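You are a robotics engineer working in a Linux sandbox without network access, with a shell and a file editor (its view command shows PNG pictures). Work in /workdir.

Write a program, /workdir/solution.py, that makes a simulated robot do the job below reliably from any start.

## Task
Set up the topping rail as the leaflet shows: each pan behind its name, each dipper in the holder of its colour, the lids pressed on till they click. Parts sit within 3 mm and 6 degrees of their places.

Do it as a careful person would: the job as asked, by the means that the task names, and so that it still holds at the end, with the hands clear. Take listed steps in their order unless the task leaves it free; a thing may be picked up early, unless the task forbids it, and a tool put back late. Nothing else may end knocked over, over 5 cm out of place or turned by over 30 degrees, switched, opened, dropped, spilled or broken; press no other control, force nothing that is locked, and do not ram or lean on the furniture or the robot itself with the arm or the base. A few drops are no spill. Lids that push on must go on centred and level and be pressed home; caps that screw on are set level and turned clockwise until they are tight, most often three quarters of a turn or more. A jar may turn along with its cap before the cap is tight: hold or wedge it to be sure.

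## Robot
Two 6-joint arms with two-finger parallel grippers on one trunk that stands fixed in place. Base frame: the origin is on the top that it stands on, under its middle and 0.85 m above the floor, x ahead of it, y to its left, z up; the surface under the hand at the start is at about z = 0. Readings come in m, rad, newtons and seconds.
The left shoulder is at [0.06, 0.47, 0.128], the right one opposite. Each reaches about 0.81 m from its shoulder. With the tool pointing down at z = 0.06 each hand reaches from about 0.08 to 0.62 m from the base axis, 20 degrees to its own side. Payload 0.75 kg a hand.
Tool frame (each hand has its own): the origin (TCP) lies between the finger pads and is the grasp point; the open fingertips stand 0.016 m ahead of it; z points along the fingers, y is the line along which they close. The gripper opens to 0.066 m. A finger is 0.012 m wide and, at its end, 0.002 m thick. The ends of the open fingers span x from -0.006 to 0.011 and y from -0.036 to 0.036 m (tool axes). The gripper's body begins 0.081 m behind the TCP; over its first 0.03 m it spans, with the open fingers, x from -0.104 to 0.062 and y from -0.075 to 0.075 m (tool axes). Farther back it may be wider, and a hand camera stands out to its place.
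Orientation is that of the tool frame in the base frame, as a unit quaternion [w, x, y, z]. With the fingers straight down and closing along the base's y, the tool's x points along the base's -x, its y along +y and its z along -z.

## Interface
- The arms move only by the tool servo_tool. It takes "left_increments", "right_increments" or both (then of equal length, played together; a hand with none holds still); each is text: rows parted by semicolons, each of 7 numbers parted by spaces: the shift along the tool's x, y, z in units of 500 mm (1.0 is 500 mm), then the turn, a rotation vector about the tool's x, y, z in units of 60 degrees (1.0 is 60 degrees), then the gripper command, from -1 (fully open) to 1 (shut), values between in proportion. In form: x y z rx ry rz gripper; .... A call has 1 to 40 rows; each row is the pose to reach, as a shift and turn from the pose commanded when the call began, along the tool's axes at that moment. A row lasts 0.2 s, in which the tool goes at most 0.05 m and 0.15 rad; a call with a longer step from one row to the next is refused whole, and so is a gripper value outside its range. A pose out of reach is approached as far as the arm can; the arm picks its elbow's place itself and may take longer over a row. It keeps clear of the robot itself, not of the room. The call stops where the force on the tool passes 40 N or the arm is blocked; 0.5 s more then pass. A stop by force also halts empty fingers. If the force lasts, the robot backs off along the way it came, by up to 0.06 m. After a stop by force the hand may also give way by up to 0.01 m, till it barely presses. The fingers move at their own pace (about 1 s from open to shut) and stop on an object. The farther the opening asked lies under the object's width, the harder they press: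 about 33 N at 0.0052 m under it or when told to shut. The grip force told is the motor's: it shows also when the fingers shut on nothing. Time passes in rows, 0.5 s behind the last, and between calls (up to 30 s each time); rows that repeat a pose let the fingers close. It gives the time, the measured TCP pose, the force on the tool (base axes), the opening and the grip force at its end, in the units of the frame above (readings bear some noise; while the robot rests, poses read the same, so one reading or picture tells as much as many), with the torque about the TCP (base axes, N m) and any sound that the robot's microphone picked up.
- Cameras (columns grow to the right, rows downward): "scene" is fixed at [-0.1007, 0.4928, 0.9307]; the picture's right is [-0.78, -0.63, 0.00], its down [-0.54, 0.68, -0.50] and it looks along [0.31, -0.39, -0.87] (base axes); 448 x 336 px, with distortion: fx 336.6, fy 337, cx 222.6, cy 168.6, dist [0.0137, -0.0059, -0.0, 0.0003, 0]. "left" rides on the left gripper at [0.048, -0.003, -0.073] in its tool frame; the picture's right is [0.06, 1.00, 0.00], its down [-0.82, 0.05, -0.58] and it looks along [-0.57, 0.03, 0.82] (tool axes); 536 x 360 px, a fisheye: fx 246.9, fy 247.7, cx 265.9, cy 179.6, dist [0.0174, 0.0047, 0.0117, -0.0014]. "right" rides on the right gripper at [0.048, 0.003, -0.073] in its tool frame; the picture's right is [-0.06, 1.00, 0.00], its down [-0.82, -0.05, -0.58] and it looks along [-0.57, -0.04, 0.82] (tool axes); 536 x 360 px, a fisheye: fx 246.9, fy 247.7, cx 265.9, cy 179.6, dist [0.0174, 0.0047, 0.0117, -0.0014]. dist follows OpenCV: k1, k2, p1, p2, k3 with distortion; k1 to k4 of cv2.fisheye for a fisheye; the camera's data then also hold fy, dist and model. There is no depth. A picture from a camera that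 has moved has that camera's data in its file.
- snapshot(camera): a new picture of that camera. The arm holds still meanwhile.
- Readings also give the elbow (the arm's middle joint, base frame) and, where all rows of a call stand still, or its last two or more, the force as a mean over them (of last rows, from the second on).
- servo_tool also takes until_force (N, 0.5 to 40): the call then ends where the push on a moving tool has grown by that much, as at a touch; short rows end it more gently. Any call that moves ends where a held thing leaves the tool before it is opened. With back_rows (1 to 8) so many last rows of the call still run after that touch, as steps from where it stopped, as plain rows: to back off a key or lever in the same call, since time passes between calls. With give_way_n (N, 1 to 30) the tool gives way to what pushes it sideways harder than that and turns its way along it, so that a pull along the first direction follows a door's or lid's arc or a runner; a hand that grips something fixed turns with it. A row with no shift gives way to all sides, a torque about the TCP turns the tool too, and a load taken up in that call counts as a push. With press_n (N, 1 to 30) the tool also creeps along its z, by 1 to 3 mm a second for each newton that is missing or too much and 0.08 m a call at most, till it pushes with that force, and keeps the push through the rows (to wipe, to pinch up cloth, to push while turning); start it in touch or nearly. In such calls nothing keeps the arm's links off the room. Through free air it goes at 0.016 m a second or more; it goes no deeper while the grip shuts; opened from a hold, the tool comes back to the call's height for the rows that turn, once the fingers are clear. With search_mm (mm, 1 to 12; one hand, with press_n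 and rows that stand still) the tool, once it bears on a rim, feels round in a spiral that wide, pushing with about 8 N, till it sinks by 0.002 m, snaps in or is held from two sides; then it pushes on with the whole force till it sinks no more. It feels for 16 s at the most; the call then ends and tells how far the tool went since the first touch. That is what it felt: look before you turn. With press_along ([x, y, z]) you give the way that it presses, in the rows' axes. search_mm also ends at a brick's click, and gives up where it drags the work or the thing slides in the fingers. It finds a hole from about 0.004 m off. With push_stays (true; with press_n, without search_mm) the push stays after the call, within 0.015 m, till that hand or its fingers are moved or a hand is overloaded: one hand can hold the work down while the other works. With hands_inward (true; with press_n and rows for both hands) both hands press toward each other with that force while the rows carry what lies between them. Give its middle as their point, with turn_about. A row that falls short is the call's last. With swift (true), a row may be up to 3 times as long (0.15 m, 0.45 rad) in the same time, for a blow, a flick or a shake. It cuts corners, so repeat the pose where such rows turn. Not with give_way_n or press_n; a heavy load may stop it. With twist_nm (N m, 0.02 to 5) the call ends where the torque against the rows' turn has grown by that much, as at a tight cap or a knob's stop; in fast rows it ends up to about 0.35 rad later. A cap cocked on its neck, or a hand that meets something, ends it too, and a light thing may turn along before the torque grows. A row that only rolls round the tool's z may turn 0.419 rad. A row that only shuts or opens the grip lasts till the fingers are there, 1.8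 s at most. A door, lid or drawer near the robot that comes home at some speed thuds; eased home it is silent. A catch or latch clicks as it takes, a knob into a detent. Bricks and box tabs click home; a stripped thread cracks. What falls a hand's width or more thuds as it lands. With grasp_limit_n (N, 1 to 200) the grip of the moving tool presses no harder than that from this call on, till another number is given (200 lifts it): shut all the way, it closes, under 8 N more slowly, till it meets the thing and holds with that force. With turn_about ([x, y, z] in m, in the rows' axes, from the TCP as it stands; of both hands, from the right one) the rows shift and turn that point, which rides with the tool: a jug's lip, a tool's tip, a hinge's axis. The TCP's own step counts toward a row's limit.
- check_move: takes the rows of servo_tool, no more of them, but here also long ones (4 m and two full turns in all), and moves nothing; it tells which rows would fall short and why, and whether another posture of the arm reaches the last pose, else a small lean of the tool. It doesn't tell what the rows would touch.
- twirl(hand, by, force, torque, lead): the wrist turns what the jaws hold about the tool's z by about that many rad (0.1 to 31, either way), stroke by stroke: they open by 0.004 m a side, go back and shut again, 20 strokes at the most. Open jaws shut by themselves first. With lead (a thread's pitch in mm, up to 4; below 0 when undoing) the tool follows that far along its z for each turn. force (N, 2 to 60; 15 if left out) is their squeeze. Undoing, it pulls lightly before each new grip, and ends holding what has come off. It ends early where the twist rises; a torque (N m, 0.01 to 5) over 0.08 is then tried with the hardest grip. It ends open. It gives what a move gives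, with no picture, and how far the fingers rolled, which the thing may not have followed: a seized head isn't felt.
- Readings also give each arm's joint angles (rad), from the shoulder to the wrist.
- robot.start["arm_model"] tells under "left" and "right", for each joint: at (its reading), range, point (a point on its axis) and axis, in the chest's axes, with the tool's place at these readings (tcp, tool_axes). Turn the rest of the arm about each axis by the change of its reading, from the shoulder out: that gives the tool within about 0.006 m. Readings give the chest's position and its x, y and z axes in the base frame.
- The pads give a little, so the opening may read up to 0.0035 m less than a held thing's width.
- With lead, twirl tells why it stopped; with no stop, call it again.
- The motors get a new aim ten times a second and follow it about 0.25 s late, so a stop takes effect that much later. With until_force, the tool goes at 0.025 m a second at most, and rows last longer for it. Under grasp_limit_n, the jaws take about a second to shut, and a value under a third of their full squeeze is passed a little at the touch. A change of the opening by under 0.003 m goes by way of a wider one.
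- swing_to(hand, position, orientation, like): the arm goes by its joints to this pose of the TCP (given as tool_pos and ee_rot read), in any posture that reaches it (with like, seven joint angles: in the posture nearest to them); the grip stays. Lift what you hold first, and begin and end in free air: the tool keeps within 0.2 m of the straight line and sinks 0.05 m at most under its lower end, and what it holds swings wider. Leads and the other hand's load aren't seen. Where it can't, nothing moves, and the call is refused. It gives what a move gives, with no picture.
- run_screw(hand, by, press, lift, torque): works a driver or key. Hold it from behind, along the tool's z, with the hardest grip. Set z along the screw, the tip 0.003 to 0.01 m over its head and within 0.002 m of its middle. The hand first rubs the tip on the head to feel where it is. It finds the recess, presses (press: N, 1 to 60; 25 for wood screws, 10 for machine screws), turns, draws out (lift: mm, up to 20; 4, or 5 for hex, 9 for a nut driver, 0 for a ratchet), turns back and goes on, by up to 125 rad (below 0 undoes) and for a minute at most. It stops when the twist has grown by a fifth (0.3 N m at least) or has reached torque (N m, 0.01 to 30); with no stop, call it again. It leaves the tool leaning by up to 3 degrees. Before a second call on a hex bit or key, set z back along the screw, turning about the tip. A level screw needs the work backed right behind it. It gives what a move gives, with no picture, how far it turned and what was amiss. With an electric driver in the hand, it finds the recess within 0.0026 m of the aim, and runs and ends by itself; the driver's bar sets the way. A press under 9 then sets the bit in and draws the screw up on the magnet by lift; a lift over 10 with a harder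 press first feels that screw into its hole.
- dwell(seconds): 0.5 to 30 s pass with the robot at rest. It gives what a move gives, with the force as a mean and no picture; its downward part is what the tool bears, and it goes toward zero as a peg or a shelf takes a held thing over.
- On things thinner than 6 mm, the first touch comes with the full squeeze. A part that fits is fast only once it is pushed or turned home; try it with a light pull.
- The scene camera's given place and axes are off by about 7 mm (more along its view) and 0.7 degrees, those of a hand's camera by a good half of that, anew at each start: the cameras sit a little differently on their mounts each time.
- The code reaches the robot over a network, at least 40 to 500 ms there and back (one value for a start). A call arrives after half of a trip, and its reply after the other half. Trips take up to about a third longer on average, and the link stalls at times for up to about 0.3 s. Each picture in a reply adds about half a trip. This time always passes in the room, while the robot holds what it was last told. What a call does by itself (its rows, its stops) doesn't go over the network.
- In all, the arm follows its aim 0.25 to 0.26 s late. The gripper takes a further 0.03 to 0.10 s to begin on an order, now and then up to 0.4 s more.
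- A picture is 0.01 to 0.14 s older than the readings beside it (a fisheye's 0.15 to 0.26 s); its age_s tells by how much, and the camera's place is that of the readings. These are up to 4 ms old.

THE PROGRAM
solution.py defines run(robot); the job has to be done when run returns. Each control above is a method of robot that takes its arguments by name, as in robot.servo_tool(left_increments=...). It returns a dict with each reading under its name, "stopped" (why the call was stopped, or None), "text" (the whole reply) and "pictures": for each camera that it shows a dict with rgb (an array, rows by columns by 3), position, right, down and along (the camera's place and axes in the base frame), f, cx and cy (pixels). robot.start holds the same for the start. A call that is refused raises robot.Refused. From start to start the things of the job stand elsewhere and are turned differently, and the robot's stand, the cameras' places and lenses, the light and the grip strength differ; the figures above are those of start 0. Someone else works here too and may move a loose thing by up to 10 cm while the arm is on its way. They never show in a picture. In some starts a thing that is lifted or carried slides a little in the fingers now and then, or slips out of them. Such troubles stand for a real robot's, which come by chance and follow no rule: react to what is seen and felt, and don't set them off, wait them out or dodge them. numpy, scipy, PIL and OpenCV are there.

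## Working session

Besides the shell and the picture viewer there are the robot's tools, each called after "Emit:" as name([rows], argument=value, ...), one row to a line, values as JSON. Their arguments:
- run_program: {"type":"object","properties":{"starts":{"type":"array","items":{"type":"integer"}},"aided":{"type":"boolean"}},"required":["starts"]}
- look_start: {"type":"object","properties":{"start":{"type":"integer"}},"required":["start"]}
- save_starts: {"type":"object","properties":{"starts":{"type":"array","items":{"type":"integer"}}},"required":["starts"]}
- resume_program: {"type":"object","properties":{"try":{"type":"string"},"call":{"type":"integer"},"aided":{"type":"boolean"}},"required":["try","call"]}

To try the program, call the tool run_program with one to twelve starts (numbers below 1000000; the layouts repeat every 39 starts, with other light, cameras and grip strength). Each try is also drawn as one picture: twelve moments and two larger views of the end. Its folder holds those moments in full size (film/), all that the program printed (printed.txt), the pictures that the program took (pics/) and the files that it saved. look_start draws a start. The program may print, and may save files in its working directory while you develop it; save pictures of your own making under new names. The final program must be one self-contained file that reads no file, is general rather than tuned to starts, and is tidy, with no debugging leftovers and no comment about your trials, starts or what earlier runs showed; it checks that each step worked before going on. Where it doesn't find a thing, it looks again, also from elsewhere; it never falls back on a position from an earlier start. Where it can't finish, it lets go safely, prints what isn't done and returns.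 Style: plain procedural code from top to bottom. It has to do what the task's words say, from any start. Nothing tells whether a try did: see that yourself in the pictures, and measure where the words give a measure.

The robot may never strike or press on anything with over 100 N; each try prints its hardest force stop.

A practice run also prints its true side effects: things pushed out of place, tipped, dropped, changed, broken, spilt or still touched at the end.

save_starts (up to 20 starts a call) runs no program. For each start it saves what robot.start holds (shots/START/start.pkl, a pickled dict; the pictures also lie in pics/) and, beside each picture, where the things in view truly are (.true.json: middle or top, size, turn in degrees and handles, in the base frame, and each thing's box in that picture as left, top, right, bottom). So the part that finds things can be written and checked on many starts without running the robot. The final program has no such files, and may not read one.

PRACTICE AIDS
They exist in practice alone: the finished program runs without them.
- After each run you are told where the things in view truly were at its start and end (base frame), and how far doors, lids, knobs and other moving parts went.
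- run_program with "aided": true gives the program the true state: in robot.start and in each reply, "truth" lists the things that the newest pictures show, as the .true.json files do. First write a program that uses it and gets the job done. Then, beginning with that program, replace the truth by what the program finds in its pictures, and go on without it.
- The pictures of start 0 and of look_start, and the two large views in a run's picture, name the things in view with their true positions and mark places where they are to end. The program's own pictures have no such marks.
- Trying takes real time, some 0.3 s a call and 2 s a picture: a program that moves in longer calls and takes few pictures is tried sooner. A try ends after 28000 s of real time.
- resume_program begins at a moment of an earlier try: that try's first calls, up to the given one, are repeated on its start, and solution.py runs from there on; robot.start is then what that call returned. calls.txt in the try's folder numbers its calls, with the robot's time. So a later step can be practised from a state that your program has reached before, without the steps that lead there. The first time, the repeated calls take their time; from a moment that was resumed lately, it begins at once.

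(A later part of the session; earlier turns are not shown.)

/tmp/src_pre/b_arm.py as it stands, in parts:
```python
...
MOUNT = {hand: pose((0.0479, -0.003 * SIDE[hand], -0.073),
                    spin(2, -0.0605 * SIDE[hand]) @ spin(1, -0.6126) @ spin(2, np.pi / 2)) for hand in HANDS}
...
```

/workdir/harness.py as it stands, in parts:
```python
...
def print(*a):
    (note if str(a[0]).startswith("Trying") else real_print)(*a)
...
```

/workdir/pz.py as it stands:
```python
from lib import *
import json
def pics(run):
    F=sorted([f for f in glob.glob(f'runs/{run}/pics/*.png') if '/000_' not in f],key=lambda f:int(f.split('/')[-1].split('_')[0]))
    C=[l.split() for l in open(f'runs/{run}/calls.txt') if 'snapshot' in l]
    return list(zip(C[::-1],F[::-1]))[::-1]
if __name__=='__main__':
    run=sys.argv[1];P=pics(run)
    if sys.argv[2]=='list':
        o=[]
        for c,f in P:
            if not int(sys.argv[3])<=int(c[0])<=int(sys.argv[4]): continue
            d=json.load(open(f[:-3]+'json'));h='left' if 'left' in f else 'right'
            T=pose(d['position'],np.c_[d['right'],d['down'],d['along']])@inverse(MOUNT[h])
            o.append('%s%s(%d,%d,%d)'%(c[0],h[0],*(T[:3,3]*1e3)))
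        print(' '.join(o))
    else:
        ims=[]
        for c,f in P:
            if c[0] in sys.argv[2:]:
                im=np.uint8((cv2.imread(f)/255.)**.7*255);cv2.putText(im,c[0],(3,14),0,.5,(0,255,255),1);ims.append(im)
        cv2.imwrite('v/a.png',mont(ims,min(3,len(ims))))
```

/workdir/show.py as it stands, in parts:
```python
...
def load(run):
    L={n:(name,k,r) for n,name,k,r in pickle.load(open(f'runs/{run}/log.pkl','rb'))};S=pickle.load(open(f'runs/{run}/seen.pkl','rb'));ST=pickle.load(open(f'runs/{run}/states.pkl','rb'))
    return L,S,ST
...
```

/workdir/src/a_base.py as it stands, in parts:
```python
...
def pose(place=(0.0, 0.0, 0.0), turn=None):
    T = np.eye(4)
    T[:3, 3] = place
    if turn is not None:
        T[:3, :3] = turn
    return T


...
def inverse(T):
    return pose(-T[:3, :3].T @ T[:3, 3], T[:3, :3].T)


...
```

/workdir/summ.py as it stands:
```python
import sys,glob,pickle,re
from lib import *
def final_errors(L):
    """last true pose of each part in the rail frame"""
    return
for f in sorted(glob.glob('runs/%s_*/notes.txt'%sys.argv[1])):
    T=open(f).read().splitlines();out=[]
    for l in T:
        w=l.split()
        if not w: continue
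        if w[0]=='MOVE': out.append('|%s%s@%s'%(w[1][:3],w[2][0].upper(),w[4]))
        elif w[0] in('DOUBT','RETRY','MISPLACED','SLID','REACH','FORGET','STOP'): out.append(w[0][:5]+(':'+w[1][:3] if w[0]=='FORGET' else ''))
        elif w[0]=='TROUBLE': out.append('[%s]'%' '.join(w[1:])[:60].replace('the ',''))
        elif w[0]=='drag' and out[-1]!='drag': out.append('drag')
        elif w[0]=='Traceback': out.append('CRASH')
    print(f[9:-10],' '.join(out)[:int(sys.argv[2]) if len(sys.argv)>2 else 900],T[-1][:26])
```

Emit:
run_program(starts=[178,179,180,181,182,183,184,185], aided=true)

```text
start 178: the program ran to its end; ended at 733 s after 296 calls; force stops 0; side effects: none; picture: runs/027_start178/film.png
truly, at the start (base frame, m): topping rail middle [0.34, -0.06, 0.043], turned -90.0 degrees; tapioca pan middle [0.432, 0.161, 0.033], turned -10.0 degrees; dipper middle [0.3, -0.251, 0.064], turned -90.0 degrees; mango jelly pan middle [0.27, 0.315, 0.033], turned -92.0 degrees; dipper middle [0.362, -0.251, 0.064], turned -90.0 degrees; red bean pan middle [0.425, 0.305, 0.033], turned -89.0 degrees; dipper middle [0.238, -0.251, 0.064], turned -90.0 degrees; ice pack middle [0.169, 0.062, 0.011], turned 114.0 degrees; support bar middle [0.265, -0.332, 0.013], turned -109.0 degrees; ice pack middle [0.386, 0.457, 0.011], turned 32.0 degrees; support bar middle [0.153, -0.305, 0.007], turned 162.0 degrees; pan lid middle [0.446, -0.304, 0.02], turned -90.0 degrees; pan lid middle [0.43, -0.443, 0.02], turned 104.0 degrees; pan lid middle [0.273, -0.441, 0.02], turned -96.0 degrees; left topping tray middle [0.345, 0.245, 0.005], turned -90.0 degrees; right topping tray middle [0.358, -0.354, 0.005], turned -90.0 degrees
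truly, at the end (base frame, m): topping rail middle [0.34, -0.06, 0.043], turned -90.0 degrees; tapioca pan middle [0.432, 0.161, 0.033], turned -10.0 degrees; dipper middle [0.3, -0.251, 0.064], turned -90.0 degrees; mango jelly pan middle [0.27, 0.315, 0.033], turned -92.0 degrees; dipper middle [0.362, -0.251, 0.064], turned -90.0 degrees; red bean pan middle [0.425, 0.305, 0.033], turned -89.0 degrees; dipper middle [0.238, -0.251, 0.064], turned -90.0 degrees; ice pack middle [0.368, -0.126, 0.017], turned -89.0 degrees; support bar middle [0.368, -0.015, 0.078], turned 90.0 degrees; ice pack middle [0.369, 0.0, 0.017], turned -91.0 degrees; support bar middle [0.368, -0.105, 0.078], turned 180.0 degrees; pan lid middle [0.446, -0.304, 0.02], turned -90.0 degrees; pan lid middle [0.43, -0.443, 0.02], turned 104.0 degrees; pan lid middle [0.273, -0.441, 0.02], turned -96.0 degrees; right topping tray middle [0.358, -0.354, 0.005], turned -90.0 degrees; left topping tray middle [0.345, 0.245, 0.005], turned -90.0 degrees
truly, parts that move: coffee scale power key slides from 0 (shut) to 2 (open) mm: -0 at the start, -0 to -0 on the way, -0 at the end; coffee scale tare key slides from 0 (shut) to 2 (open) mm: -0 at the start, -0 to -0 on the way, -0 at the end; middle bench drawer slides from 0 (shut) to 340 (open) mm: 0 at the start, 0 to 0 on the way, 0 at the end
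Not in place: black pan, yellow pan, red pan, lid, lid, lid, black dipper, yellow dipper, red dipper.

start 179: the program ran to its end; ended at 494 s after 194 calls; force stops 0; side effects: none; picture: runs/027_start179/film.png
truly, at the start (base frame, m): topping rail middle [0.315, 0.051, 0.043], turned -90.0 degrees; tapioca pan middle [0.422, 0.323, 0.033], turned -85.0 degrees; dipper middle [0.287, -0.162, 0.064], turned -90.0 degrees; mango jelly pan middle [0.26, 0.454, 0.033], turned -89.0 degrees; dipper middle [0.349, -0.162, 0.064], turned -90.0 degrees; red bean pan middle [0.402, 0.436, 0.033], turned 96.0 degrees; dipper middle [0.225, -0.162, 0.064], turned -90.0 degrees; ice pack middle [0.466, -0.005, 0.011], turned -73.0 degrees; support bar middle [0.119, -0.201, 0.007], turned 137.0 degrees; ice pack middle [0.118, 0.105, 0.011], turned -51.0 degrees; support bar middle [0.536, -0.243, 0.007], turned -173.0 degrees; pan lid middle [0.433, -0.215, 0.02], turned -90.0 degrees; pan lid middle [0.433, -0.337, 0.02], turned -90.0 degrees; pan lid middle [0.275, -0.345, 0.02], turned -90.0 degrees; right topping tray middle [0.345, -0.265, 0.005], turned -90.0 degrees; left topping tray middle [0.338, 0.388, 0.005], turned -87.0 degrees
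truly, at the end (base frame, m): topping rail middle [0.315, 0.051, 0.043], turned -90.0 degrees; tapioca pan middle [0.422, 0.323, 0.033], turned -85.0 degrees; dipper middle [0.287, -0.162, 0.064], turned -90.0 degrees; mango jelly pan middle [0.26, 0.454, 0.033], turned -89.0 degrees; dipper middle [0.349, -0.162, 0.064], turned -90.0 degrees; red bean pan middle [0.402, 0.436, 0.033], turned 96.0 degrees; dipper middle [0.225, -0.162, 0.064], turned -90.0 degrees; ice pack middle [0.344, -0.014, 0.017], turned -89.0 degrees; support bar middle [0.119, -0.201, 0.007], turned 137.0 degrees; ice pack middle [0.342, 0.112, 0.017], turned -90.0 degrees; support bar middle [0.536, -0.243, 0.007], turned -173.0 degrees; pan lid middle [0.433, -0.215, 0.02], turned -90.0 degrees; pan lid middle [0.433, -0.337, 0.02], turned -90.0 degrees; pan lid middle [0.275, -0.345, 0.02], turned -90.0 degrees; left topping tray middle [0.338, 0.388, 0.005], turned -87.0 degrees; right topping tray middle [0.345, -0.265, 0.005], turned -90.0 degrees
truly, parts that move: middle bench drawer slides from 0 (shut) to 340 (open) mm: 0 at the start, 0 to 0 on the way, 0 at the end; coffee scale tare key slides from 0 (shut) to 2 (open) mm: -0 at the start, -0 to -0 on the way, -0 at the end; coffee scale power key slides from 0 (shut) to 2 (open) mm: -0 at the start, -0 to -0 on the way, -0 at the end
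Not in place: bar, bar, black pan, yellow pan, red pan, lid, lid, lid, black dipper, yellow dipper, red dipper.

start 180: the program ran to its end; ended at 947 s after 497 calls; force stops 0; side effects: none; picture: runs/027_start180/film.png
truly, at the start (base frame, m): topping rail middle [0.355, -0.065, 0.043], turned -89.0 degrees; tapioca pan middle [0.466, 0.19, 0.033], turned 84.0 degrees; dipper middle [0.287, -0.262, 0.064], turned -90.0 degrees; mango jelly pan middle [0.301, 0.315, 0.033], turned -93.0 degrees; dipper middle [0.349, -0.262, 0.064], turned -90.0 degrees; red bean pan middle [0.456, 0.304, 0.033], turned -90.0 degrees; dipper middle [0.225, -0.262, 0.064], turned -90.0 degrees; ice pack middle [0.34, 0.18, 0.017], turned -91.0 degrees; support bar middle [0.291, -0.369, 0.013], turned 77.0 degrees; ice pack middle [0.141, 0.194, 0.011], turned -79.0 degrees; support bar middle [0.122, -0.117, 0.007], turned -86.0 degrees; pan lid middle [0.433, -0.315, 0.02], turned -90.0 degrees; pan lid middle [0.433, -0.437, 0.02], turned -90.0 degrees; pan lid middle [0.275, -0.445, 0.02], turned -90.0 degrees; right topping tray middle [0.345, -0.365, 0.005], turned -90.0 degrees; left topping tray middle [0.375, 0.245, 0.005], turned -91.0 degrees
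truly, at the end (base frame, m): topping rail middle [0.355, -0.065, 0.043], turned -89.0 degrees; tapioca pan middle [0.466, 0.19, 0.033], turned 84.0 degrees; dipper middle [0.287, -0.262, 0.064], turned -90.0 degrees; mango jelly pan middle [0.301, 0.315, 0.033], turned -93.0 degrees; dipper middle [0.349, -0.262, 0.064], turned -90.0 degrees; red bean pan middle [0.456, 0.304, 0.033], turned -90.0 degrees; dipper middle [0.225, -0.262, 0.064], turned -90.0 degrees; ice pack middle [0.382, -0.004, 0.017], turned -90.0 degrees; support bar middle [0.291, -0.369, 0.013], turned 77.0 degrees; ice pack middle [0.383, -0.128, 0.017], turned -85.0 degrees; support bar middle [0.122, -0.117, 0.007], turned -86.0 degrees; pan lid middle [0.433, -0.315, 0.02], turned -90.0 degrees; pan lid middle [0.433, -0.437, 0.02], turned -90.0 degrees; pan lid middle [0.275, -0.445, 0.02], turned -90.0 degrees; right topping tray middle [0.345, -0.365, 0.005], turned -90.0 degrees; water pitcher lid middle [0.616, 0.488, 0.288], turned -111.0 degrees
truly, parts that move: coffee scale tare key slides from 0 (shut) to 2 (open) mm: -0 at the start, -0 to -0 on the way, -0 at the end; middle bench drawer slides from 0 (shut) to 340 (open) mm: 0 at the start, 0 to 0 on the way, 0 at the end
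Not in place: bar, bar, black pan, yellow pan, red pan, lid, lid, lid, black dipper, yellow dipper, red dipper.

start 181: the program ran to its end; ended at 1483 s after 582 calls; force stops 0; side effects: none; picture: runs/027_start181/film.png
truly, at the start (base frame, m): topping rail middle [0.351, -0.052, 0.043], turned -89.0 degrees; tapioca pan middle [0.455, 0.193, 0.033], turned -67.0 degrees; dipper middle [0.293, -0.251, 0.064], turned -92.0 degrees; mango jelly pan middle [0.267, 0.335, 0.033], turned -86.0 degrees; dipper middle [0.355, -0.254, 0.064], turned -92.0 degrees; red bean pan middle [0.441, 0.313, 0.033], turned -88.0 degrees; dipper middle [0.231, -0.248, 0.064], turned -92.0 degrees; ice pack middle [0.123, 0.176, 0.011], turned -95.0 degrees; support bar middle [0.412, -0.581, 0.007], turned -78.0 degrees; ice pack middle [0.157, -0.02, 0.011], turned 55.0 degrees; support bar middle [0.139, -0.246, 0.007], turned 90.0 degrees; pan lid middle [0.437, -0.31, 0.02], turned -92.0 degrees; pan lid middle [0.432, -0.432, 0.02], turned -92.0 degrees; pan lid middle [0.274, -0.433, 0.02], turned -92.0 degrees; left topping tray middle [0.362, 0.252, 0.005], turned -89.0 degrees; right topping tray middle [0.347, -0.356, 0.005], turned -92.0 degrees
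truly, at the end (base frame, m): topping rail middle [0.35, -0.052, 0.043], turned -89.0 degrees; tapioca pan middle [0.455, 0.193, 0.033], turned -67.0 degrees; dipper middle [0.293, -0.251, 0.064], turned -92.0 degrees; mango jelly pan middle [0.267, 0.335, 0.033], turned -86.0 degrees; dipper middle [0.355, -0.254, 0.064], turned -92.0 degrees; red bean pan middle [0.441, 0.313, 0.033], turned -88.0 degrees; dipper middle [0.231, -0.248, 0.064], turned -92.0 degrees; ice pack middle [0.38, 0.01, 0.017], turned -89.0 degrees; support bar middle [0.412, -0.581, 0.007], turned -78.0 degrees; ice pack middle [0.377, -0.118, 0.017], turned -88.0 degrees; support bar middle [0.139, -0.246, 0.007], turned 90.0 degrees; pan lid middle [0.437, -0.31, 0.02], turned -92.0 degrees; pan lid middle [0.432, -0.432, 0.02], turned -92.0 degrees; pan lid middle [0.274, -0.433, 0.02], turned -92.0 degrees; right topping tray middle [0.347, -0.356, 0.005], turned -92.0 degrees; water pitcher lid middle [0.616, 0.488, 0.288], turned -111.0 degrees
truly, parts that move: coffee scale tare key slides from 0 (shut) to 2 (open) mm: -0 at the start, -0 to -0 on the way, -0 at the end; pocket scale tare key slides from 0 (shut) to 2 (open) mm: -0 at the start, -0 to -0 on the way, -0 at the end; middle bench drawer slides from 0 (shut) to 340 (open) mm: 0 at the start, 0 to 0 on the way, 0 at the end
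Not in place: bar, bar, black pan, yellow pan, red pan, lid, lid, lid, black dipper, yellow dipper, red dipper.

start 182: the program ran to its end; ended at 1774 s after 829 calls; force stops 0; side effects: none; picture: runs/027_start182/film.png
truly, at the start (base frame, m): topping rail middle [0.347, -0.064, 0.043], turned -85.0 degrees; tapioca pan middle [0.444, 0.196, 0.033], turned -85.0 degrees; dipper middle [0.287, -0.262, 0.064], turned -90.0 degrees; mango jelly pan middle [0.285, 0.345, 0.033], turned -110.0 degrees; dipper middle [0.349, -0.262, 0.064], turned -90.0 degrees; red bean pan middle [0.439, 0.326, 0.033], turned -86.0 degrees; dipper middle [0.225, -0.262, 0.064], turned -90.0 degrees; ice pack middle [0.157, 0.055, 0.011], turned -175.0 degrees; support bar middle [0.275, -0.32, 0.013], turned -90.0 degrees; ice pack middle [0.134, -0.12, 0.011], turned -50.0 degrees; support bar middle [0.405, -0.611, 0.007], turned 111.0 degrees; pan lid middle [0.433, -0.315, 0.02], turned -90.0 degrees; pan lid middle [0.433, -0.437, 0.02], turned -90.0 degrees; pan lid middle [0.275, -0.445, 0.02], turned -90.0 degrees; right topping tray middle [0.345, -0.365, 0.005], turned -90.0 degrees; left topping tray middle [0.361, 0.263, 0.005], turned -87.0 degrees
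truly, at the end (base frame, m): topping rail middle [0.346, -0.064, 0.043], turned -85.0 degrees; tapioca pan middle [0.444, 0.196, 0.033], turned -85.0 degrees; dipper middle [0.287, -0.262, 0.064], turned -90.0 degrees; mango jelly pan middle [0.285, 0.345, 0.033], turned -110.0 degrees; dipper middle [0.349, -0.262, 0.064], turned -90.0 degrees; red bean pan middle [0.439, 0.326, 0.033], turned -86.0 degrees; dipper middle [0.225, -0.262, 0.064], turned -90.0 degrees; ice pack middle [0.378, -0.127, 0.017], turned -84.0 degrees; support bar middle [0.275, -0.32, 0.013], turned -90.0 degrees; ice pack middle [0.37, -0.001, 0.017], turned -84.0 degrees; support bar middle [0.405, -0.611, 0.007], turned 111.0 degrees; pan lid middle [0.433, -0.315, 0.02], turned -90.0 degrees; pan lid middle [0.433, -0.437, 0.02], turned -90.0 degrees; pan lid middle [0.275, -0.445, 0.02], turned -90.0 degrees; right topping tray middle [0.345, -0.365, 0.005], turned -90.0 degrees; left topping tray middle [0.361, 0.263, 0.005], turned -87.0 degrees
truly, parts that move: coffee scale tare key slides from 0 (shut) to 2 (open) mm: -0 at the start, -0 to -0 on the way, -0 at the end; middle bench drawer slides from 0 (shut) to 340 (open) mm: 0 at the start, 0 to 0 on the way, 0 at the end
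Not in place: bar, bar, black pan, yellow pan, red pan, lid, lid, lid, black dipper, yellow dipper, red dipper.

start 183: the program ran to its end; ended at 506 s after 217 calls; force stops 0; side effects: none; picture: runs/027_start183/film.png
truly, at the start (base frame, m): topping rail middle [0.378, -0.012, 0.043], turned -88.0 degrees; tapioca pan middle [0.42, 0.215, 0.033], turned -90.0 degrees; dipper middle [0.297, -0.228, 0.064], turned -87.0 degrees; mango jelly pan middle [0.269, 0.359, 0.033], turned -94.0 degrees; dipper middle [0.359, -0.225, 0.064], turned -87.0 degrees; red bean pan middle [0.437, 0.334, 0.033], turned -177.0 degrees; dipper middle [0.235, -0.23, 0.064], turned -87.0 degrees; ice pack middle [0.305, 0.223, 0.017], turned -92.0 degrees; support bar middle [0.287, -0.286, 0.013], turned -87.0 degrees; ice pack middle [0.102, -0.013, 0.011], turned -102.0 degrees; support bar middle [0.222, -0.064, 0.007], turned -173.0 degrees; pan lid middle [0.445, -0.274, 0.02], turned -87.0 degrees; pan lid middle [0.451, -0.396, 0.02], turned -87.0 degrees; pan lid middle [0.293, -0.411, 0.02], turned -87.0 degrees; right topping tray middle [0.359, -0.328, 0.005], turned -87.0 degrees; left topping tray middle [0.342, 0.287, 0.005], turned -92.0 degrees
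truly, at the end (base frame, m): topping rail middle [0.378, -0.012, 0.043], turned -88.0 degrees; tapioca pan middle [0.42, 0.215, 0.033], turned -90.0 degrees; dipper middle [0.297, -0.228, 0.064], turned -87.0 degrees; mango jelly pan middle [0.269, 0.359, 0.033], turned -94.0 degrees; dipper middle [0.359, -0.225, 0.064], turned -87.0 degrees; red bean pan middle [0.437, 0.334, 0.033], turned -177.0 degrees; dipper middle [0.235, -0.23, 0.064], turned -87.0 degrees; ice pack middle [0.402, 0.05, 0.017], turned -87.0 degrees; support bar middle [0.287, -0.286, 0.013], turned -87.0 degrees; ice pack middle [0.407, -0.076, 0.017], turned -87.0 degrees; support bar middle [0.222, -0.064, 0.007], turned -173.0 degrees; pan lid middle [0.445, -0.274, 0.02], turned -87.0 degrees; pan lid middle [0.451, -0.396, 0.02], turned -87.0 degrees; pan lid middle [0.293, -0.411, 0.02], turned -87.0 degrees; right topping tray middle [0.359, -0.328, 0.005], turned -87.0 degrees; left topping tray middle [0.342, 0.287, 0.005], turned -92.0 degrees
truly, parts that move: coffee scale tare key slides from 0 (shut) to 2 (open) mm: -0 at the start, -0 to -0 on the way, -0 at the end; coffee scale power key slides from 0 (shut) to 2 (open) mm: -0 at the start, -0 to -0 on the way, -0 at the end; middle bench drawer slides from 0 (shut) to 340 (open) mm: 0 at the start, 0 to 0 on the way, 0 at the end; pocket scale tare key slides from 0 (shut) to 2 (open) mm: -0 at the start, -0 to -0 on the way, -0 at the end
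Not in place: bar, bar, black pan, yellow pan, red pan, lid, lid, lid, black dipper, yellow dipper, red dipper.

start 184: the program ran to its end; ended at 1795 s after 656 calls; force stops 0; side effects: none; picture: runs/027_start184/film.png
truly, at the start (base frame, m): topping rail middle [0.266, -0.049, 0.043], turned -21.0 degrees; tapioca pan middle [0.399, 0.196, 0.033], turned -82.0 degrees; dipper middle [0.219, -0.312, 0.064], turned -87.0 degrees; mango jelly pan middle [0.231, 0.32, 0.033], turned -86.0 degrees; dipper middle [0.281, -0.308, 0.064], turned -87.0 degrees; red bean pan middle [0.387, 0.325, 0.033], turned -83.0 degrees; dipper middle [0.157, -0.316, 0.064], turned -87.0 degrees; ice pack middle [0.266, 0.225, 0.017], turned -176.0 degrees; support bar middle [0.211, -0.37, 0.013], turned -87.0 degrees; ice pack middle [0.036, 0.2, 0.011], turned 122.0 degrees; support bar middle [0.066, -0.345, 0.007], turned -95.0 degrees; pan lid middle [0.368, -0.356, 0.02], turned -87.0 degrees; pan lid middle [0.376, -0.478, 0.02], turned -87.0 degrees; pan lid middle [0.237, -0.48, 0.02], turned 41.0 degrees; left topping tray middle [0.313, 0.258, 0.005], turned -84.0 degrees; right topping tray middle [0.284, -0.411, 0.005], turned -87.0 degrees
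truly, at the end (base frame, m): topping rail middle [0.266, -0.049, 0.043], turned -21.0 degrees; tapioca pan middle [0.399, 0.196, 0.033], turned -82.0 degrees; dipper middle [0.219, -0.312, 0.064], turned -87.0 degrees; mango jelly pan middle [0.214, 0.296, 0.033], turned -87.0 degrees; dipper middle [0.281, -0.308, 0.064], turned -87.0 degrees; red bean pan middle [0.387, 0.325, 0.033], turned -83.0 degrees; dipper middle [0.157, -0.316, 0.064], turned -87.0 degrees; ice pack middle [0.22, -0.002, 0.017], turned -22.0 degrees; support bar middle [0.211, -0.37, 0.013], turned -87.0 degrees; ice pack middle [0.345, -0.039, 0.033], turned -11.0 degrees; support bar middle [0.066, -0.345, 0.007], turned -95.0 degrees; pan lid middle [0.368, -0.356, 0.02], turned -87.0 degrees; pan lid middle [0.376, -0.478, 0.02], turned -87.0 degrees; pan lid middle [0.237, -0.48, 0.02], turned 41.0 degrees; right topping tray middle [0.284, -0.411, 0.005], turned -87.0 degrees; water pitcher middle [0.549, 0.494, 0.15], turned -111.0 degrees
truly, parts that move: pocket scale tare key slides from 0 (shut) to 2 (open) mm: -0 at the start, -0 to -0 on the way, -0 at the end; coffee scale tare key slides from 0 (shut) to 2 (open) mm: -0 at the start, -0 to -0 on the way, -0 at the end; middle bench drawer slides from 0 (shut) to 340 (open) mm: 0 at the start, 0 to 0 on the way, 0 at the end; coffee scale power key slides from 0 (shut) to 2 (open) mm: -0 at the start, -0 to -0 on the way, -0 at the end
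Giving up, as a pack isn't to be seen.
Not in place: pack, bar, bar, black pan, yellow pan, red pan, lid, lid, lid, black dipper, yellow dipper, red dipper.

start 185: the program ran to its end; ended at 487 s after 199 calls; force stops 0; side effects: none; picture: runs/027_start185/film.png
truly, at the start (base frame, m): topping rail middle [0.365, 0.036, 0.043], turned -94.0 degrees; tapioca pan middle [0.425, 0.275, 0.033], turned -88.0 degrees; dipper middle [0.287, -0.162, 0.064], turned -90.0 degrees; mango jelly pan middle [0.27, 0.415, 0.033], turned -92.0 degrees; dipper middle [0.349, -0.162, 0.064], turned -90.0 degrees; red bean pan middle [0.425, 0.405, 0.033], turned -89.0 degrees; dipper middle [0.225, -0.162, 0.064], turned -90.0 degrees; ice pack middle [0.31, 0.28, 0.017], turned -90.0 degrees; support bar middle [0.14, -0.197, 0.007], turned 155.0 degrees; ice pack middle [0.131, 0.058, 0.011], turned 150.0 degrees; support bar middle [0.319, -0.479, 0.007], turned -65.0 degrees; pan lid middle [0.45, -0.207, 0.02], turned -2.0 degrees; pan lid middle [0.433, -0.337, 0.02], turned -90.0 degrees; pan lid middle [0.275, -0.345, 0.02], turned -90.0 degrees; right topping tray middle [0.345, -0.265, 0.005], turned -90.0 degrees; left topping tray middle [0.345, 0.345, 0.005], turned -90.0 degrees
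truly, at the end (base frame, m): topping rail middle [0.365, 0.036, 0.043], turned -94.0 degrees; tapioca pan middle [0.425, 0.275, 0.033], turned -88.0 degrees; dipper middle [0.287, -0.162, 0.064], turned -90.0 degrees; mango jelly pan middle [0.27, 0.415, 0.033], turned -92.0 degrees; dipper middle [0.349, -0.162, 0.064], turned -90.0 degrees; red bean pan middle [0.425, 0.405, 0.033], turned -89.0 degrees; dipper middle [0.225, -0.162, 0.064], turned -90.0 degrees; ice pack middle [0.395, 0.095, 0.017], turned -93.0 degrees; support bar middle [0.14, -0.197, 0.007], turned 155.0 degrees; ice pack middle [0.387, -0.03, 0.017], turned -94.0 degrees; support bar middle [0.319, -0.479, 0.007], turned -65.0 degrees; pan lid middle [0.45, -0.207, 0.02], turned -2.0 degrees; pan lid middle [0.433, -0.337, 0.02], turned -90.0 degrees; pan lid middle [0.275, -0.345, 0.02], turned -90.0 degrees; left topping tray middle [0.345, 0.345, 0.005], turned -90.0 degrees; right topping tray middle [0.345, -0.265, 0.005], turned -90.0 degrees
truly, parts that move: middle bench drawer slides from 0 (shut) to 340 (open) mm: 0 at the start, 0 to 0 on the way, 0 at the end; coffee scale power key slides from 0 (shut) to 2 (open) mm: -0 at the start, -0 to -0 on the way, -0 at the end; coffee scale tare key slides from 0 (shut) to 2 (open) mm: -0 at the start, -0 to -0 on the way, -0 at the end
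Not in place: bar, bar, black pan, yellow pan, red pan, lid, lid, lid, black dipper, yellow dipper, red dipper.
```

```bash
cd /workdir && export OMP_NUM_THREADS=1 OPENBLAS_NUM_THREADS=1; grep -h "^DROP" runs/027_*/notes.txt | sed "s/{'going.*'share'//" | cut -c1-120; python summ.py 027 1300
```

```text
DROP 172 : 0.7421582515090333, 'done': True} [ 24.4 -32.8 164.4   0.5   0.3 -27. ]
DROP 97 : 0.68809087136478, 'done': True} [-53.  -54.5 132.6   2.  -12.4  14.7]
DROP 107 : 0.8537966074300505, 'done': True} [ 16.   17.1 129.    0.5 -16.9   1.3]
DROP 151 : 0.9326524935040809, 'done': True} [-74.9   5.4 135.9   0.8 -22.1  -0.6]
DROP 143 : 0.8467175396380746, 'done': True} [-49.3 -22.9 136.6  -0.   20.4   6.2]
DROP 108 : 0.6037672794846307, 'done': True} [-165.5  -23.1  140.7    0.    -9.3   -2.7]
DROP 200 : 0.9596244213053671, 'done': True} [ 77.7  20.  146.6   2.8  17.3   1.5]
DROP 131 : 0.6583630411024158, 'done': True} [ 37.4 -85.7 137.9   6.2  13.1 -47.5]
start178 |pacR@93 |pacL@128 |barR@160 [174 it was dropped for practice] FORGE:bar |barR@223 |barR@258 calls 296 cpu 133 MB 342 {
start179 |pacL@85 [99 it was dropped for practice] FORGE:pac |pacL@128 |pacR@161 calls 194 cpu 90 MB 344 {'
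start180 |pacR@94 [109 it was dropped for practice] FORGE:pac drag DOUBT MISPL drag DOUBT MISPL drag DOUBT MISPL drag DOUBT MISPL drag DOUBT MISPL drag DOUBT MISPL drag |pacL@464 calls 497 cpu 164 MB 347 {
start181 |pacR@95 |pacL@138 [153 it was dropped for practice] FORGE:pac drag DOUBT FORGE:pac drag DOUBT MISPL drag DOUBT MISPL drag DOUBT DOUBT MISPL drag DOUBT MISPL drag DOUBT MISPL drag DOUBT MISPL drag DOUBT MISPL drag DOUBT calls 582 cpu 190 MB 344 {
start182 |pacR@88 |pacR@130 [145 it was dropped for practice] FORGE:pac drag DOUBT FORGE:pac drag DOUBT FORGE:pac drag DOUBT MISPL drag DOUBT MISPL drag DOUBT DOUBT MISPL drag DOUBT MISPL drag DOUBT MISPL drag DOUBT MISPL drag DOUBT DOUBT MISPL drag DOUBT MISPL drag DOUBT MISPL drag DOUBT MISPL drag DOUBT MISPL drag DOUBT MISPL drag calls 829 cpu 263 MB 351 {
start183 |pacL@97 [110 it was dropped for practice] FORGE:pac |pacR@129 SLID |pacL@177 SLID calls 217 cpu 96 MB 342 {'
start184 |pacL@117 [122 left hand bears on something] |pacL@125 FORGE:pan [128 something was moved] |pacL@149 |pacR@185 [202 it was dropped for practice] FORGE:pac [374 a pack isn't to be seen] [511 a pack isn't to be seen] [654 a pack isn't to be seen] calls 656 cpu 416 MB 467 {
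start185 |pacL@84 |pacR@118 [133 it was dropped for practice] FORGE:pac |pacR@164 SLID calls 199 cpu 88 MB 344 {'
```

```bash
cd /workdir && grep -n "def drag" -A45 src/i_work.py | grep dbg; awk '/^DROP/{f=1} f' runs/027_start180/notes.txt | grep -E "^(drag|  drag|DOUBT|MISPL|inspect|FORGET|TROUBLE)" | cut -c1-110 | head -90
```

```text
352-        note("drag", miss * 1e3, gap(job["goal"][hand], tool_now(job, hand)) * 1e3, job["reading"][hand + "_force"]) #dbg
TROUBLE 109 it was dropped for practice
FORGET pack None [375.  -83.4 131.3]
drag [ 10.  -38.9   0. ] [ 0.6 -0.2 -6.  -5.7  5.2 -0.2] [0.7, 2.4, 16.3]
drag [  9.7 -38.7   0. ] [  3.   -6.2  -6.4 -17.   14.  -11.7] [8.0, 12.5, 2.5]
drag [  9.9 -40.2   0. ] [  4.6  -7.8  -6.2 -20.8  15.3 -16.9] [6.8, 12.2, 4.3]
drag [  9.8 -41.    0. ] [  5.4  -8.1  -6.2 -19.8  13.7 -16.8] [6.3, 12.2, 4.6]
drag [  9.5 -39.5   0. ] [  5.6  -8.4  -6.3 -19.9  11.3 -17. ] [7.8, 11.3, 4.0]
drag [  9.4 -39.3   0. ] [  6.   -8.8  -6.3 -20.1  11.4 -17.1] [6.3, 11.7, 3.0]
drag [  9.3 -38.5   0. ] [  6.1  -9.8  -6.3 -22.8  14.  -17.1] [5.9, 11.7, 4.0]
drag [  9.2 -37.5   0. ] [  6.   -9.4  -6.2 -22.8  13.9 -18.5] [5.8, 11.5, 4.0]
drag [  9.  -36.9   0. ] [  6.   -9.4  -6.3 -21.7  12.5 -18.5] [6.6, 11.2, 4.7]
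drag [  8.8 -36.1   0. ] [  6.3  -9.6  -6.2 -23.4  14.1 -18.5] [5.2, 9.4, 3.5]
drag [  8.7 -35.7   0. ] [  5.9  -9.9  -6.4 -25.7  14.2 -17.5] [6.0, 11.0, 4.7]
DOUBT pack
MISPLACED pack
drag [  9.4 -33.    0. ] [-0.8  0.4 -4.6 -3.1  4.9 -0.6] [-0.3, 0.0, 10.3]
drag [  9.3 -32.2   0. ] [  2.2  -5.   -4.9 -11.6  10.9  -6.2] [8.7, 12.2, 1.8]
drag [  9.4 -34.3   0. ] [  3.4  -6.3  -4.8 -14.1  11.4  -9.3] [7.8, 13.4, 2.7]
drag [  9.3 -34.3   0. ] [  4.   -6.6  -4.8 -14.   11.6  -9.6] [6.9, 12.1, 3.4]
drag [  9.2 -32.6   0. ] [  4.1  -6.8  -5.  -13.   10.5 -12.1] [7.5, 11.5, 2.3]
drag [  9. -33.   0.] [  4.1  -6.6  -4.9 -13.2  10.5 -10.6] [8.0, 11.5, 3.1]
drag [  8.9 -32.4   0. ] [  4.   -6.   -5.1 -13.5  10.6 -10.4] [7.3, 11.8, 1.9]
drag [  8.8 -31.6   0. ] [  3.9  -6.5  -5.  -15.7  10.7 -10.4] [7.6, 11.3, 2.9]
drag [  8.7 -31.1   0. ] [  3.9  -7.4  -4.9 -16.8  12.1 -11.6] [7.6, 11.4, 2.8]
drag [  8.6 -30.4   0. ] [  4.1  -7.   -4.9 -16.4  11.8 -11.7] [6.4, 11.7, 2.5]
drag [  8.4 -29.9   0. ] [  3.5  -6.8  -5.1 -16.3  11.7 -10.4] [5.6, 9.6, 1.7]
drag [  8.2 -29.8   0. ] [  3.6  -6.7  -4.9 -16.2  11.8 -10.3] [7.5, 10.1, 2.4]
DOUBT pack
MISPLACED pack
drag [  7.7 -26.7   0. ] [-0.7  0.2 -4.4  4.   1.1  2.8] [1.1, 3.4, 11.8]
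drag [  7.5 -25.4   0. ] [  1.   -5.   -4.7  -4.5   9.9 -11.1] [4.4, 8.6, -0.1]
drag [  7.6 -25.5   0. ] [  2.2  -4.7  -4.7  -4.    7.1 -11.3] [8.2, 12.4, 1.6]
drag [  7.5 -25.1   0. ] [  2.7  -5.2  -4.7  -3.9   6.8 -11.6] [8.2, 13.1, 1.5]
drag [  7.4 -24.5   0. ] [  2.6  -6.2  -4.8  -3.9   4.4 -12. ] [7.0, 11.4, 1.8]
drag [  7.2 -24.3   0. ] [  2.9  -6.9  -4.8  -6.3   7.1 -14.6] [8.2, 12.5, 2.2]
drag [  7.1 -23.7   0. ] [  2.6  -5.8  -4.7  -4.    6.9 -11.9] [6.5, 10.8, 0.9]
drag [  7.1 -25.1   0. ] [  2.8  -6.8  -4.9  -6.4   6.8 -12.1] [8.3, 11.3, 2.0]
drag [  7.1 -24.5   0. ] [  2.9  -7.2  -4.7  -6.1   6.7 -14.5] [8.0, 10.5, 2.9]
drag [  7.7 -24.2   0. ] [  2.1  -6.3  -4.7  -5.    5.4 -12. ] [8.5, 10.6, 1.7]
drag [  6.6 -23.7   0. ] [  2.3  -6.3  -4.8  -5.2   5.5 -12.2] [8.6, 10.9, 1.6]
drag [  6.4 -23.1   0. ] [  2.4  -7.7  -4.7  -6.9   6.9 -16.1] [8.6, 11.5, 2.8]
DOUBT pack
MISPLACED pack
drag [  6.  -21.1   0. ] [-1.1  0.1 -4.5 -2.8  3.2  4.1] [0.4, 0.5, 9.8]
drag [  6.1 -21.7   0. ] [  1.3  -3.7  -4.5  -2.7   3.4 -12.6] [9.2, 12.1, 0.2]
drag [  6.  -21.8   0. ] [  2.3  -4.8  -4.4  -5.4   6.  -12.7] [8.8, 12.5, 1.2]
drag [  5.9 -21.4   0. ] [  2.3  -5.1  -4.4  -5.3   5.6 -15. ] [8.4, 11.6, 1.0]
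drag [  5.8 -21.    0. ] [  2.4  -5.1  -4.3  -8.2   5.8 -14.6] [7.5, 11.3, 2.3]
drag [  5.7 -20.2   0. ] [  2.3  -4.2  -4.4  -5.7   3.3 -10.7] [8.3, 11.4, 1.7]
drag [  5.5 -19.8   0. ] [  2.4  -5.6  -4.3  -8.7   6.  -14.5] [7.7, 10.9, 1.4]
drag [  5.4 -18.9   0. ] [  2.3  -5.3  -4.4  -8.9   5.9 -12. ] [7.9, 11.1, 1.7]
drag [  5.1 -17.9   0. ] [  2.   -5.5  -4.5  -8.9   5.6 -11.9] [8.5, 11.2, 0.6]
drag [  4.8 -17.4   0. ] [  2.   -5.3  -4.6  -8.9   5.3 -12.1] [7.9, 10.4, 0.1]
drag [  4.7 -17.    0. ] [  2.2  -5.9  -4.4  -9.3   5.3 -14.9] [7.6, 10.3, 2.1]
drag [  4.5 -16.4   0. ] [  2.1  -5.6  -4.4 -11.8   7.6 -12.2] [7.6, 10.0, 0.8]
DOUBT pack
MISPLACED pack
drag [  4.8 -14.2   0. ] [-1.  -0.6 -4.   3.6  1.4  3.6] [-0.8, -0.2, 9.1]
drag [  4.8 -13.7   0. ] [  2.2  -5.2  -4.1  -1.9   6.8 -10.1] [9.3, 11.5, 1.2]
drag [  4.7 -13.5   0. ] [  2.7  -6.3  -4.1  -3.    5.4 -10.2] [8.0, 11.5, 1.3]
drag [  4.5 -13.    0. ] [  3.6  -6.8  -4.2  -5.2   5.5 -12. ] [7.1, 10.8, 0.9]
drag [  4.5 -12.6   0. ] [  2.9  -6.6  -4.3  -4.9   5.5 -11.7] [6.5, 10.6, 1.5]
drag [  4.3 -12.    0. ] [  3.2  -6.6  -4.2  -4.5   5.3 -11.7] [7.6, 11.6, 1.0]
drag [  4.4 -11.5   0. ] [  3.   -6.6  -4.   -4.3   5.2 -11.6] [9.0, 10.6, 1.3]
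drag [  4.  -10.9   0. ] [  2.2  -6.2  -4.2  -3.4   4.  -10. ] [7.6, 10.2, 0.9]
drag [  3.7 -10.4   0. ] [ 2.4 -6.1 -4.2 -3.6  4.4 -9.9] [8.3, 10.5, 1.2]
drag [ 3.7 -9.9  0. ] [  2.   -6.2  -4.   -5.1   5.6 -10.1] [7.4, 10.8, 1.9]
drag [ 3.6 -9.7  0. ] [  2.3  -7.2  -4.1  -5.3   5.7 -11.4] [9.1, 11.4, 2.2]
drag [ 3.6 -9.5  0. ] [  4.2 -10.9  -4.5 -10.7   8.7 -11.4] [9.6, 14.6, 1.7]
DOUBT pack
MISPLACED pack
drag [ 3.1 -8.6  0. ] [-0.5  0.1 -4.2 -1.9 -1.8 -0.7] [0.4, 0.0, 11.9]
drag [ 3.1 -8.4  0. ] [  2.1  -6.1  -4.2  -7.2   3.5 -10.6] [8.0, 11.6, 1.0]
drag [ 2.9 -8.3  0. ] [  3.2  -6.5  -4.2  -6.   -0.5 -13.6] [8.4, 11.4, 1.1]
drag [ 2.9 -7.9  0. ] [  3.6  -7.4  -4.  -12.9   1.4 -16.3] [8.0, 11.4, 2.8]
drag [ 2.8 -7.6  0. ] [  3.8  -7.3  -4.2 -13.1   1.7 -16.3] [9.1, 11.0, 3.1]
drag [ 2.6 -7.1  0. ] [  3.7  -7.2  -4.2 -13.2   1.9 -16.1] [7.3, 10.4, 1.4]
drag [ 2.4 -6.5  0. ] [  3.2  -7.5  -4.2 -13.3   1.9 -13.7] [7.4, 10.7, 2.1]
drag [ 2.  -5.9  0. ] [  3.6  -7.6  -4.2 -15.7   4.2 -16.4] [7.9, 10.8, 2.5]
drag [ 2. -5.  0.] [  3.8  -7.6  -4.3 -15.6   3.8 -16.1] [6.9, 9.9, 2.4]
drag [ 2.1 -4.6  0. ] [  3.4  -7.7  -4.3 -15.6   3.5 -13.4] [5.5, 8.9, 1.9]
drag [ 3.  -5.9  0. ] [  4.4  -9.3  -4.4 -16.8   2.5 -13.9] [8.2, 11.5, 2.2]
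DOUBT pack
MISPLACED pack
drag [ 1.7 -4.2  0. ] [-0.5 -0.7 -4.1 -2.6  5.   0.3] [-1.3, -0.8, 9.9]
drag [ 1.7 -3.9  0. ] [  2.4  -5.7  -4.4  -7.3  11.9 -16.7] [7.9, 12.1, 2.3]
drag [ 1.7 -3.5  0. ] [  3.6  -6.9  -4.2 -10.    9.7 -19.7] [7.6, 11.5, 2.7]
drag [ 1.6 -3.3  0. ] [  3.9  -7.1  -4.3 -11.3  10.8 -18.5] [7.5, 10.8, 1.4]
drag [ 1.5 -3.5  0. ] [  3.2  -7.5  -4.2 -11.1  10.5 -20.1] [7.3, 11.4, 2.9]
drag [ 1.5 -3.5  0. ] [  3.1  -6.6  -4.4 -11.3  10.5 -18.9] [7.6, 11.4, 2.6]
```

```bash
cd /workdir && export OMP_NUM_THREADS=1 OPENBLAS_NUM_THREADS=1 && for f in runs/019_*/notes.txt runs/02[0-3]_*/notes.txt; do n=$(grep -c "^drag" $f); if [ $n -gt 0 ]; then echo $f; grep -E "^(drag|MISPLACED pack|DOUBT pack)" $f | awk '{if($1=="drag"){printf "%s,%s,%s ", $2,$3,$4} else printf "\n%s ", $1}' | tr -d '[' | cut -c1-200; echo; fi; done; python - <<'E'
from pz import *
for r in sorted(glob.glob('runs/02[45]_start*')):
    run=r[5:];z=[]
    for c,f in pics(run):
        d=json.load(open(f[:-3]+'json'));h='left' if 'left' in f else 'right'
        T=pose(d['position'],np.c_[d['right'],d['down'],d['along']])@inverse(MOUNT[h]);z.append((int(c[0]),T[2,3]))
    low=[c for (c,a),(_,b) in zip(z,z[1:]) if .036<a<.05 and .036<b<.05 and c<330]
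    if low: print(run,low)
E
```

```text
runs/019_start39/notes.txt

MISPLACED -2.8,0.2,0. -2.8,2.3,0. -2.6,2.3,0. -2.1,1.8,0. -2.,-0.9,0. -1.8,-0.9,0. -1.6,-0.9,0. -1.5,-0.7,0. -1.2,-0.7,0. -1.1,-0.7,0. -0.9,-2.1,0. 
MISPLACED -1.9,1.4,0. -2.,1.2,0. -2.,1.,0.] -1.9,0.9,0. -1.9,0.9,0. -1.7,0.6,0. -1.7,0.8,0. -1.8,0.8,0. -1.7,0.7,0. -1.5,0.6,0. -1.2,0.3,0. -1.1,-0.,0. 

runs/019_start42/notes.txt

MISPLACED -0.2,2.2,0. -0.4,1.9,0. -0.7,1.5,0. -0.9,2.7,0. -1.1,2.4,0. -1.8,0.1,0. 
MISPLACED -2.3,-2.6,0. -2.1,-2.7,0. -1.8,-2.2,0. -1.4,-1.2,0. -1.3,-0.9,0. -1.1,-0.7,0. -0.9,-0.5,0. -0.8,-0.6,0. -0.7,-0.4,0. 

runs/020_start90/notes.txt

MISPLACED -1.5,1.9,0. -1.8,-0.7,0. 

runs/021_start130/notes.txt

DOUBT 
MISPLACED -1.3,2.2,-0. -1.3,3.6,0. -1.5,3.,0. -1.7,0.6,0. -1.7,0.2,0. -1.7,-0.1,0. 

runs/021_start132/notes.txt

DOUBT 
MISPLACED -3.5,-0.,0. -3.5,-0.1,0. -3.3,0.1,0. -3.1,0.2,0. -2.9,0.5,0. -2.7,0.4,0. -2.5,0.4,0. -2.3,0.6,0. -2.1,0.6,0. -2.,0.6,0. -1.8,0.7,0. -1.2,0.7,0. 

024_start156 [164, 166, 168, 170, 172, 174, 176, 178]
024_start160 [202]
024_start163 [245, 248]
024_start166 [130, 132, 134, 136, 138, 140, 142, 144, 146, 148, 150]
025_start172 [195, 197]
025_start174 [171, 173, 175, 177, 179, 181, 183, 185, 187, 189, 191]
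```

```bash
cd /workdir && export OMP_NUM_THREADS=1 OPENBLAS_NUM_THREADS=1 && awk '/^MOVE/{f=1} f' runs/027_start184/notes.txt | head -24 | cut -c1-200; python pz.py 027_start184 list 105 160
```

```text
MOVE pack left call 117 [264.8 226.1   7.5] to [-62.6  27.3   6. ] tool [41.8  0.  26.3] [-0.3  0.  -1. ] bank 7
locate pack 121 0.88 [0.3 0.6 0.2 1.  0.3 1.3] [265.2 226.7   7.7]
  settle 122 [-1.4  3.9 -9.3 26.  17.5 17.9] [-5.6 27.1  3.9  9.2  1.8  7.3]
TROUBLE 122 the left hand bears on something
Trying again, as the left hand bears on something.
plan pack [1.3 inf 1.1 2. ]
MOVE pack left call 125 [265.2 226.7   7.7] to [-62.6  27.3   6. ] tool [39.7  0.  26.3] [-0.1  0.  -1. ] bank 7
locate pack 128 0.86 [ 0.3  0.   0.1  0.7 -1.   1.7] [265.5 226.8   7.7]
FORGET pan yellow [228.9 321.1   6.4]
TROUBLE 128 something was moved
Trying again, as something was moved.
  cand pan yellow [212.1 296.7   6.8] 93 1.15 0.81 0.78 19.5
  cand pan yellow [239.  299.5   2.8] 92 0.65 0.61 0.58 18.5
  cand pan yellow [185.3 295.    5.5] 94 0.62 0.62 0.59 20.5
found pan yellow [212.1 296.7   6.8] 93 tilt 0.2 1.96
cap [ 1.8 -0.5]
cap [0. 0.]
cap [ 0.9 -1. ]
plan pack [1.1 inf 1.1 2. ]
MOVE pack left call 149 [265.5 226.8   7.7] to [-62.6  27.3   6. ] tool [-39.7   0.   26.3] [ 0.1 -0.  -1. ] bank 0
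locate pack 152 0.87 [ 0.4 -0.7  0.1 -0.3  1.5 -1.7] [265.8 226.1   7.8]
  settle 153 [ 0.6 -0.4 -1.3 12.1  0.3  3.4] [ 4.3  8.7 -7.  -9.5  5.3 13.3]
locate pack 154 0.87 [ 0.4 -0.7 -0.   1.4  3.2 -2.1] [265.9 226.1   7.7]
  down [ 0.4 -0.5 -1.7 15.   0.7  5.4]
105r(113,121,162) 110l(95,197,177) 113l(50,243,181) 116l(67,187,171) 121l(221,221,84) 128l(224,222,84) 132l(324,317,231) 134l(218,246,274) 136l(123,269,236) 138l(197,286,234) 142l(10,191,158) 145l(87,236,165) 148l(37,233,162) 152l(305,228,88) 154l(306,227,62) 156l(306,228,34) 159l(308,226,89)
```

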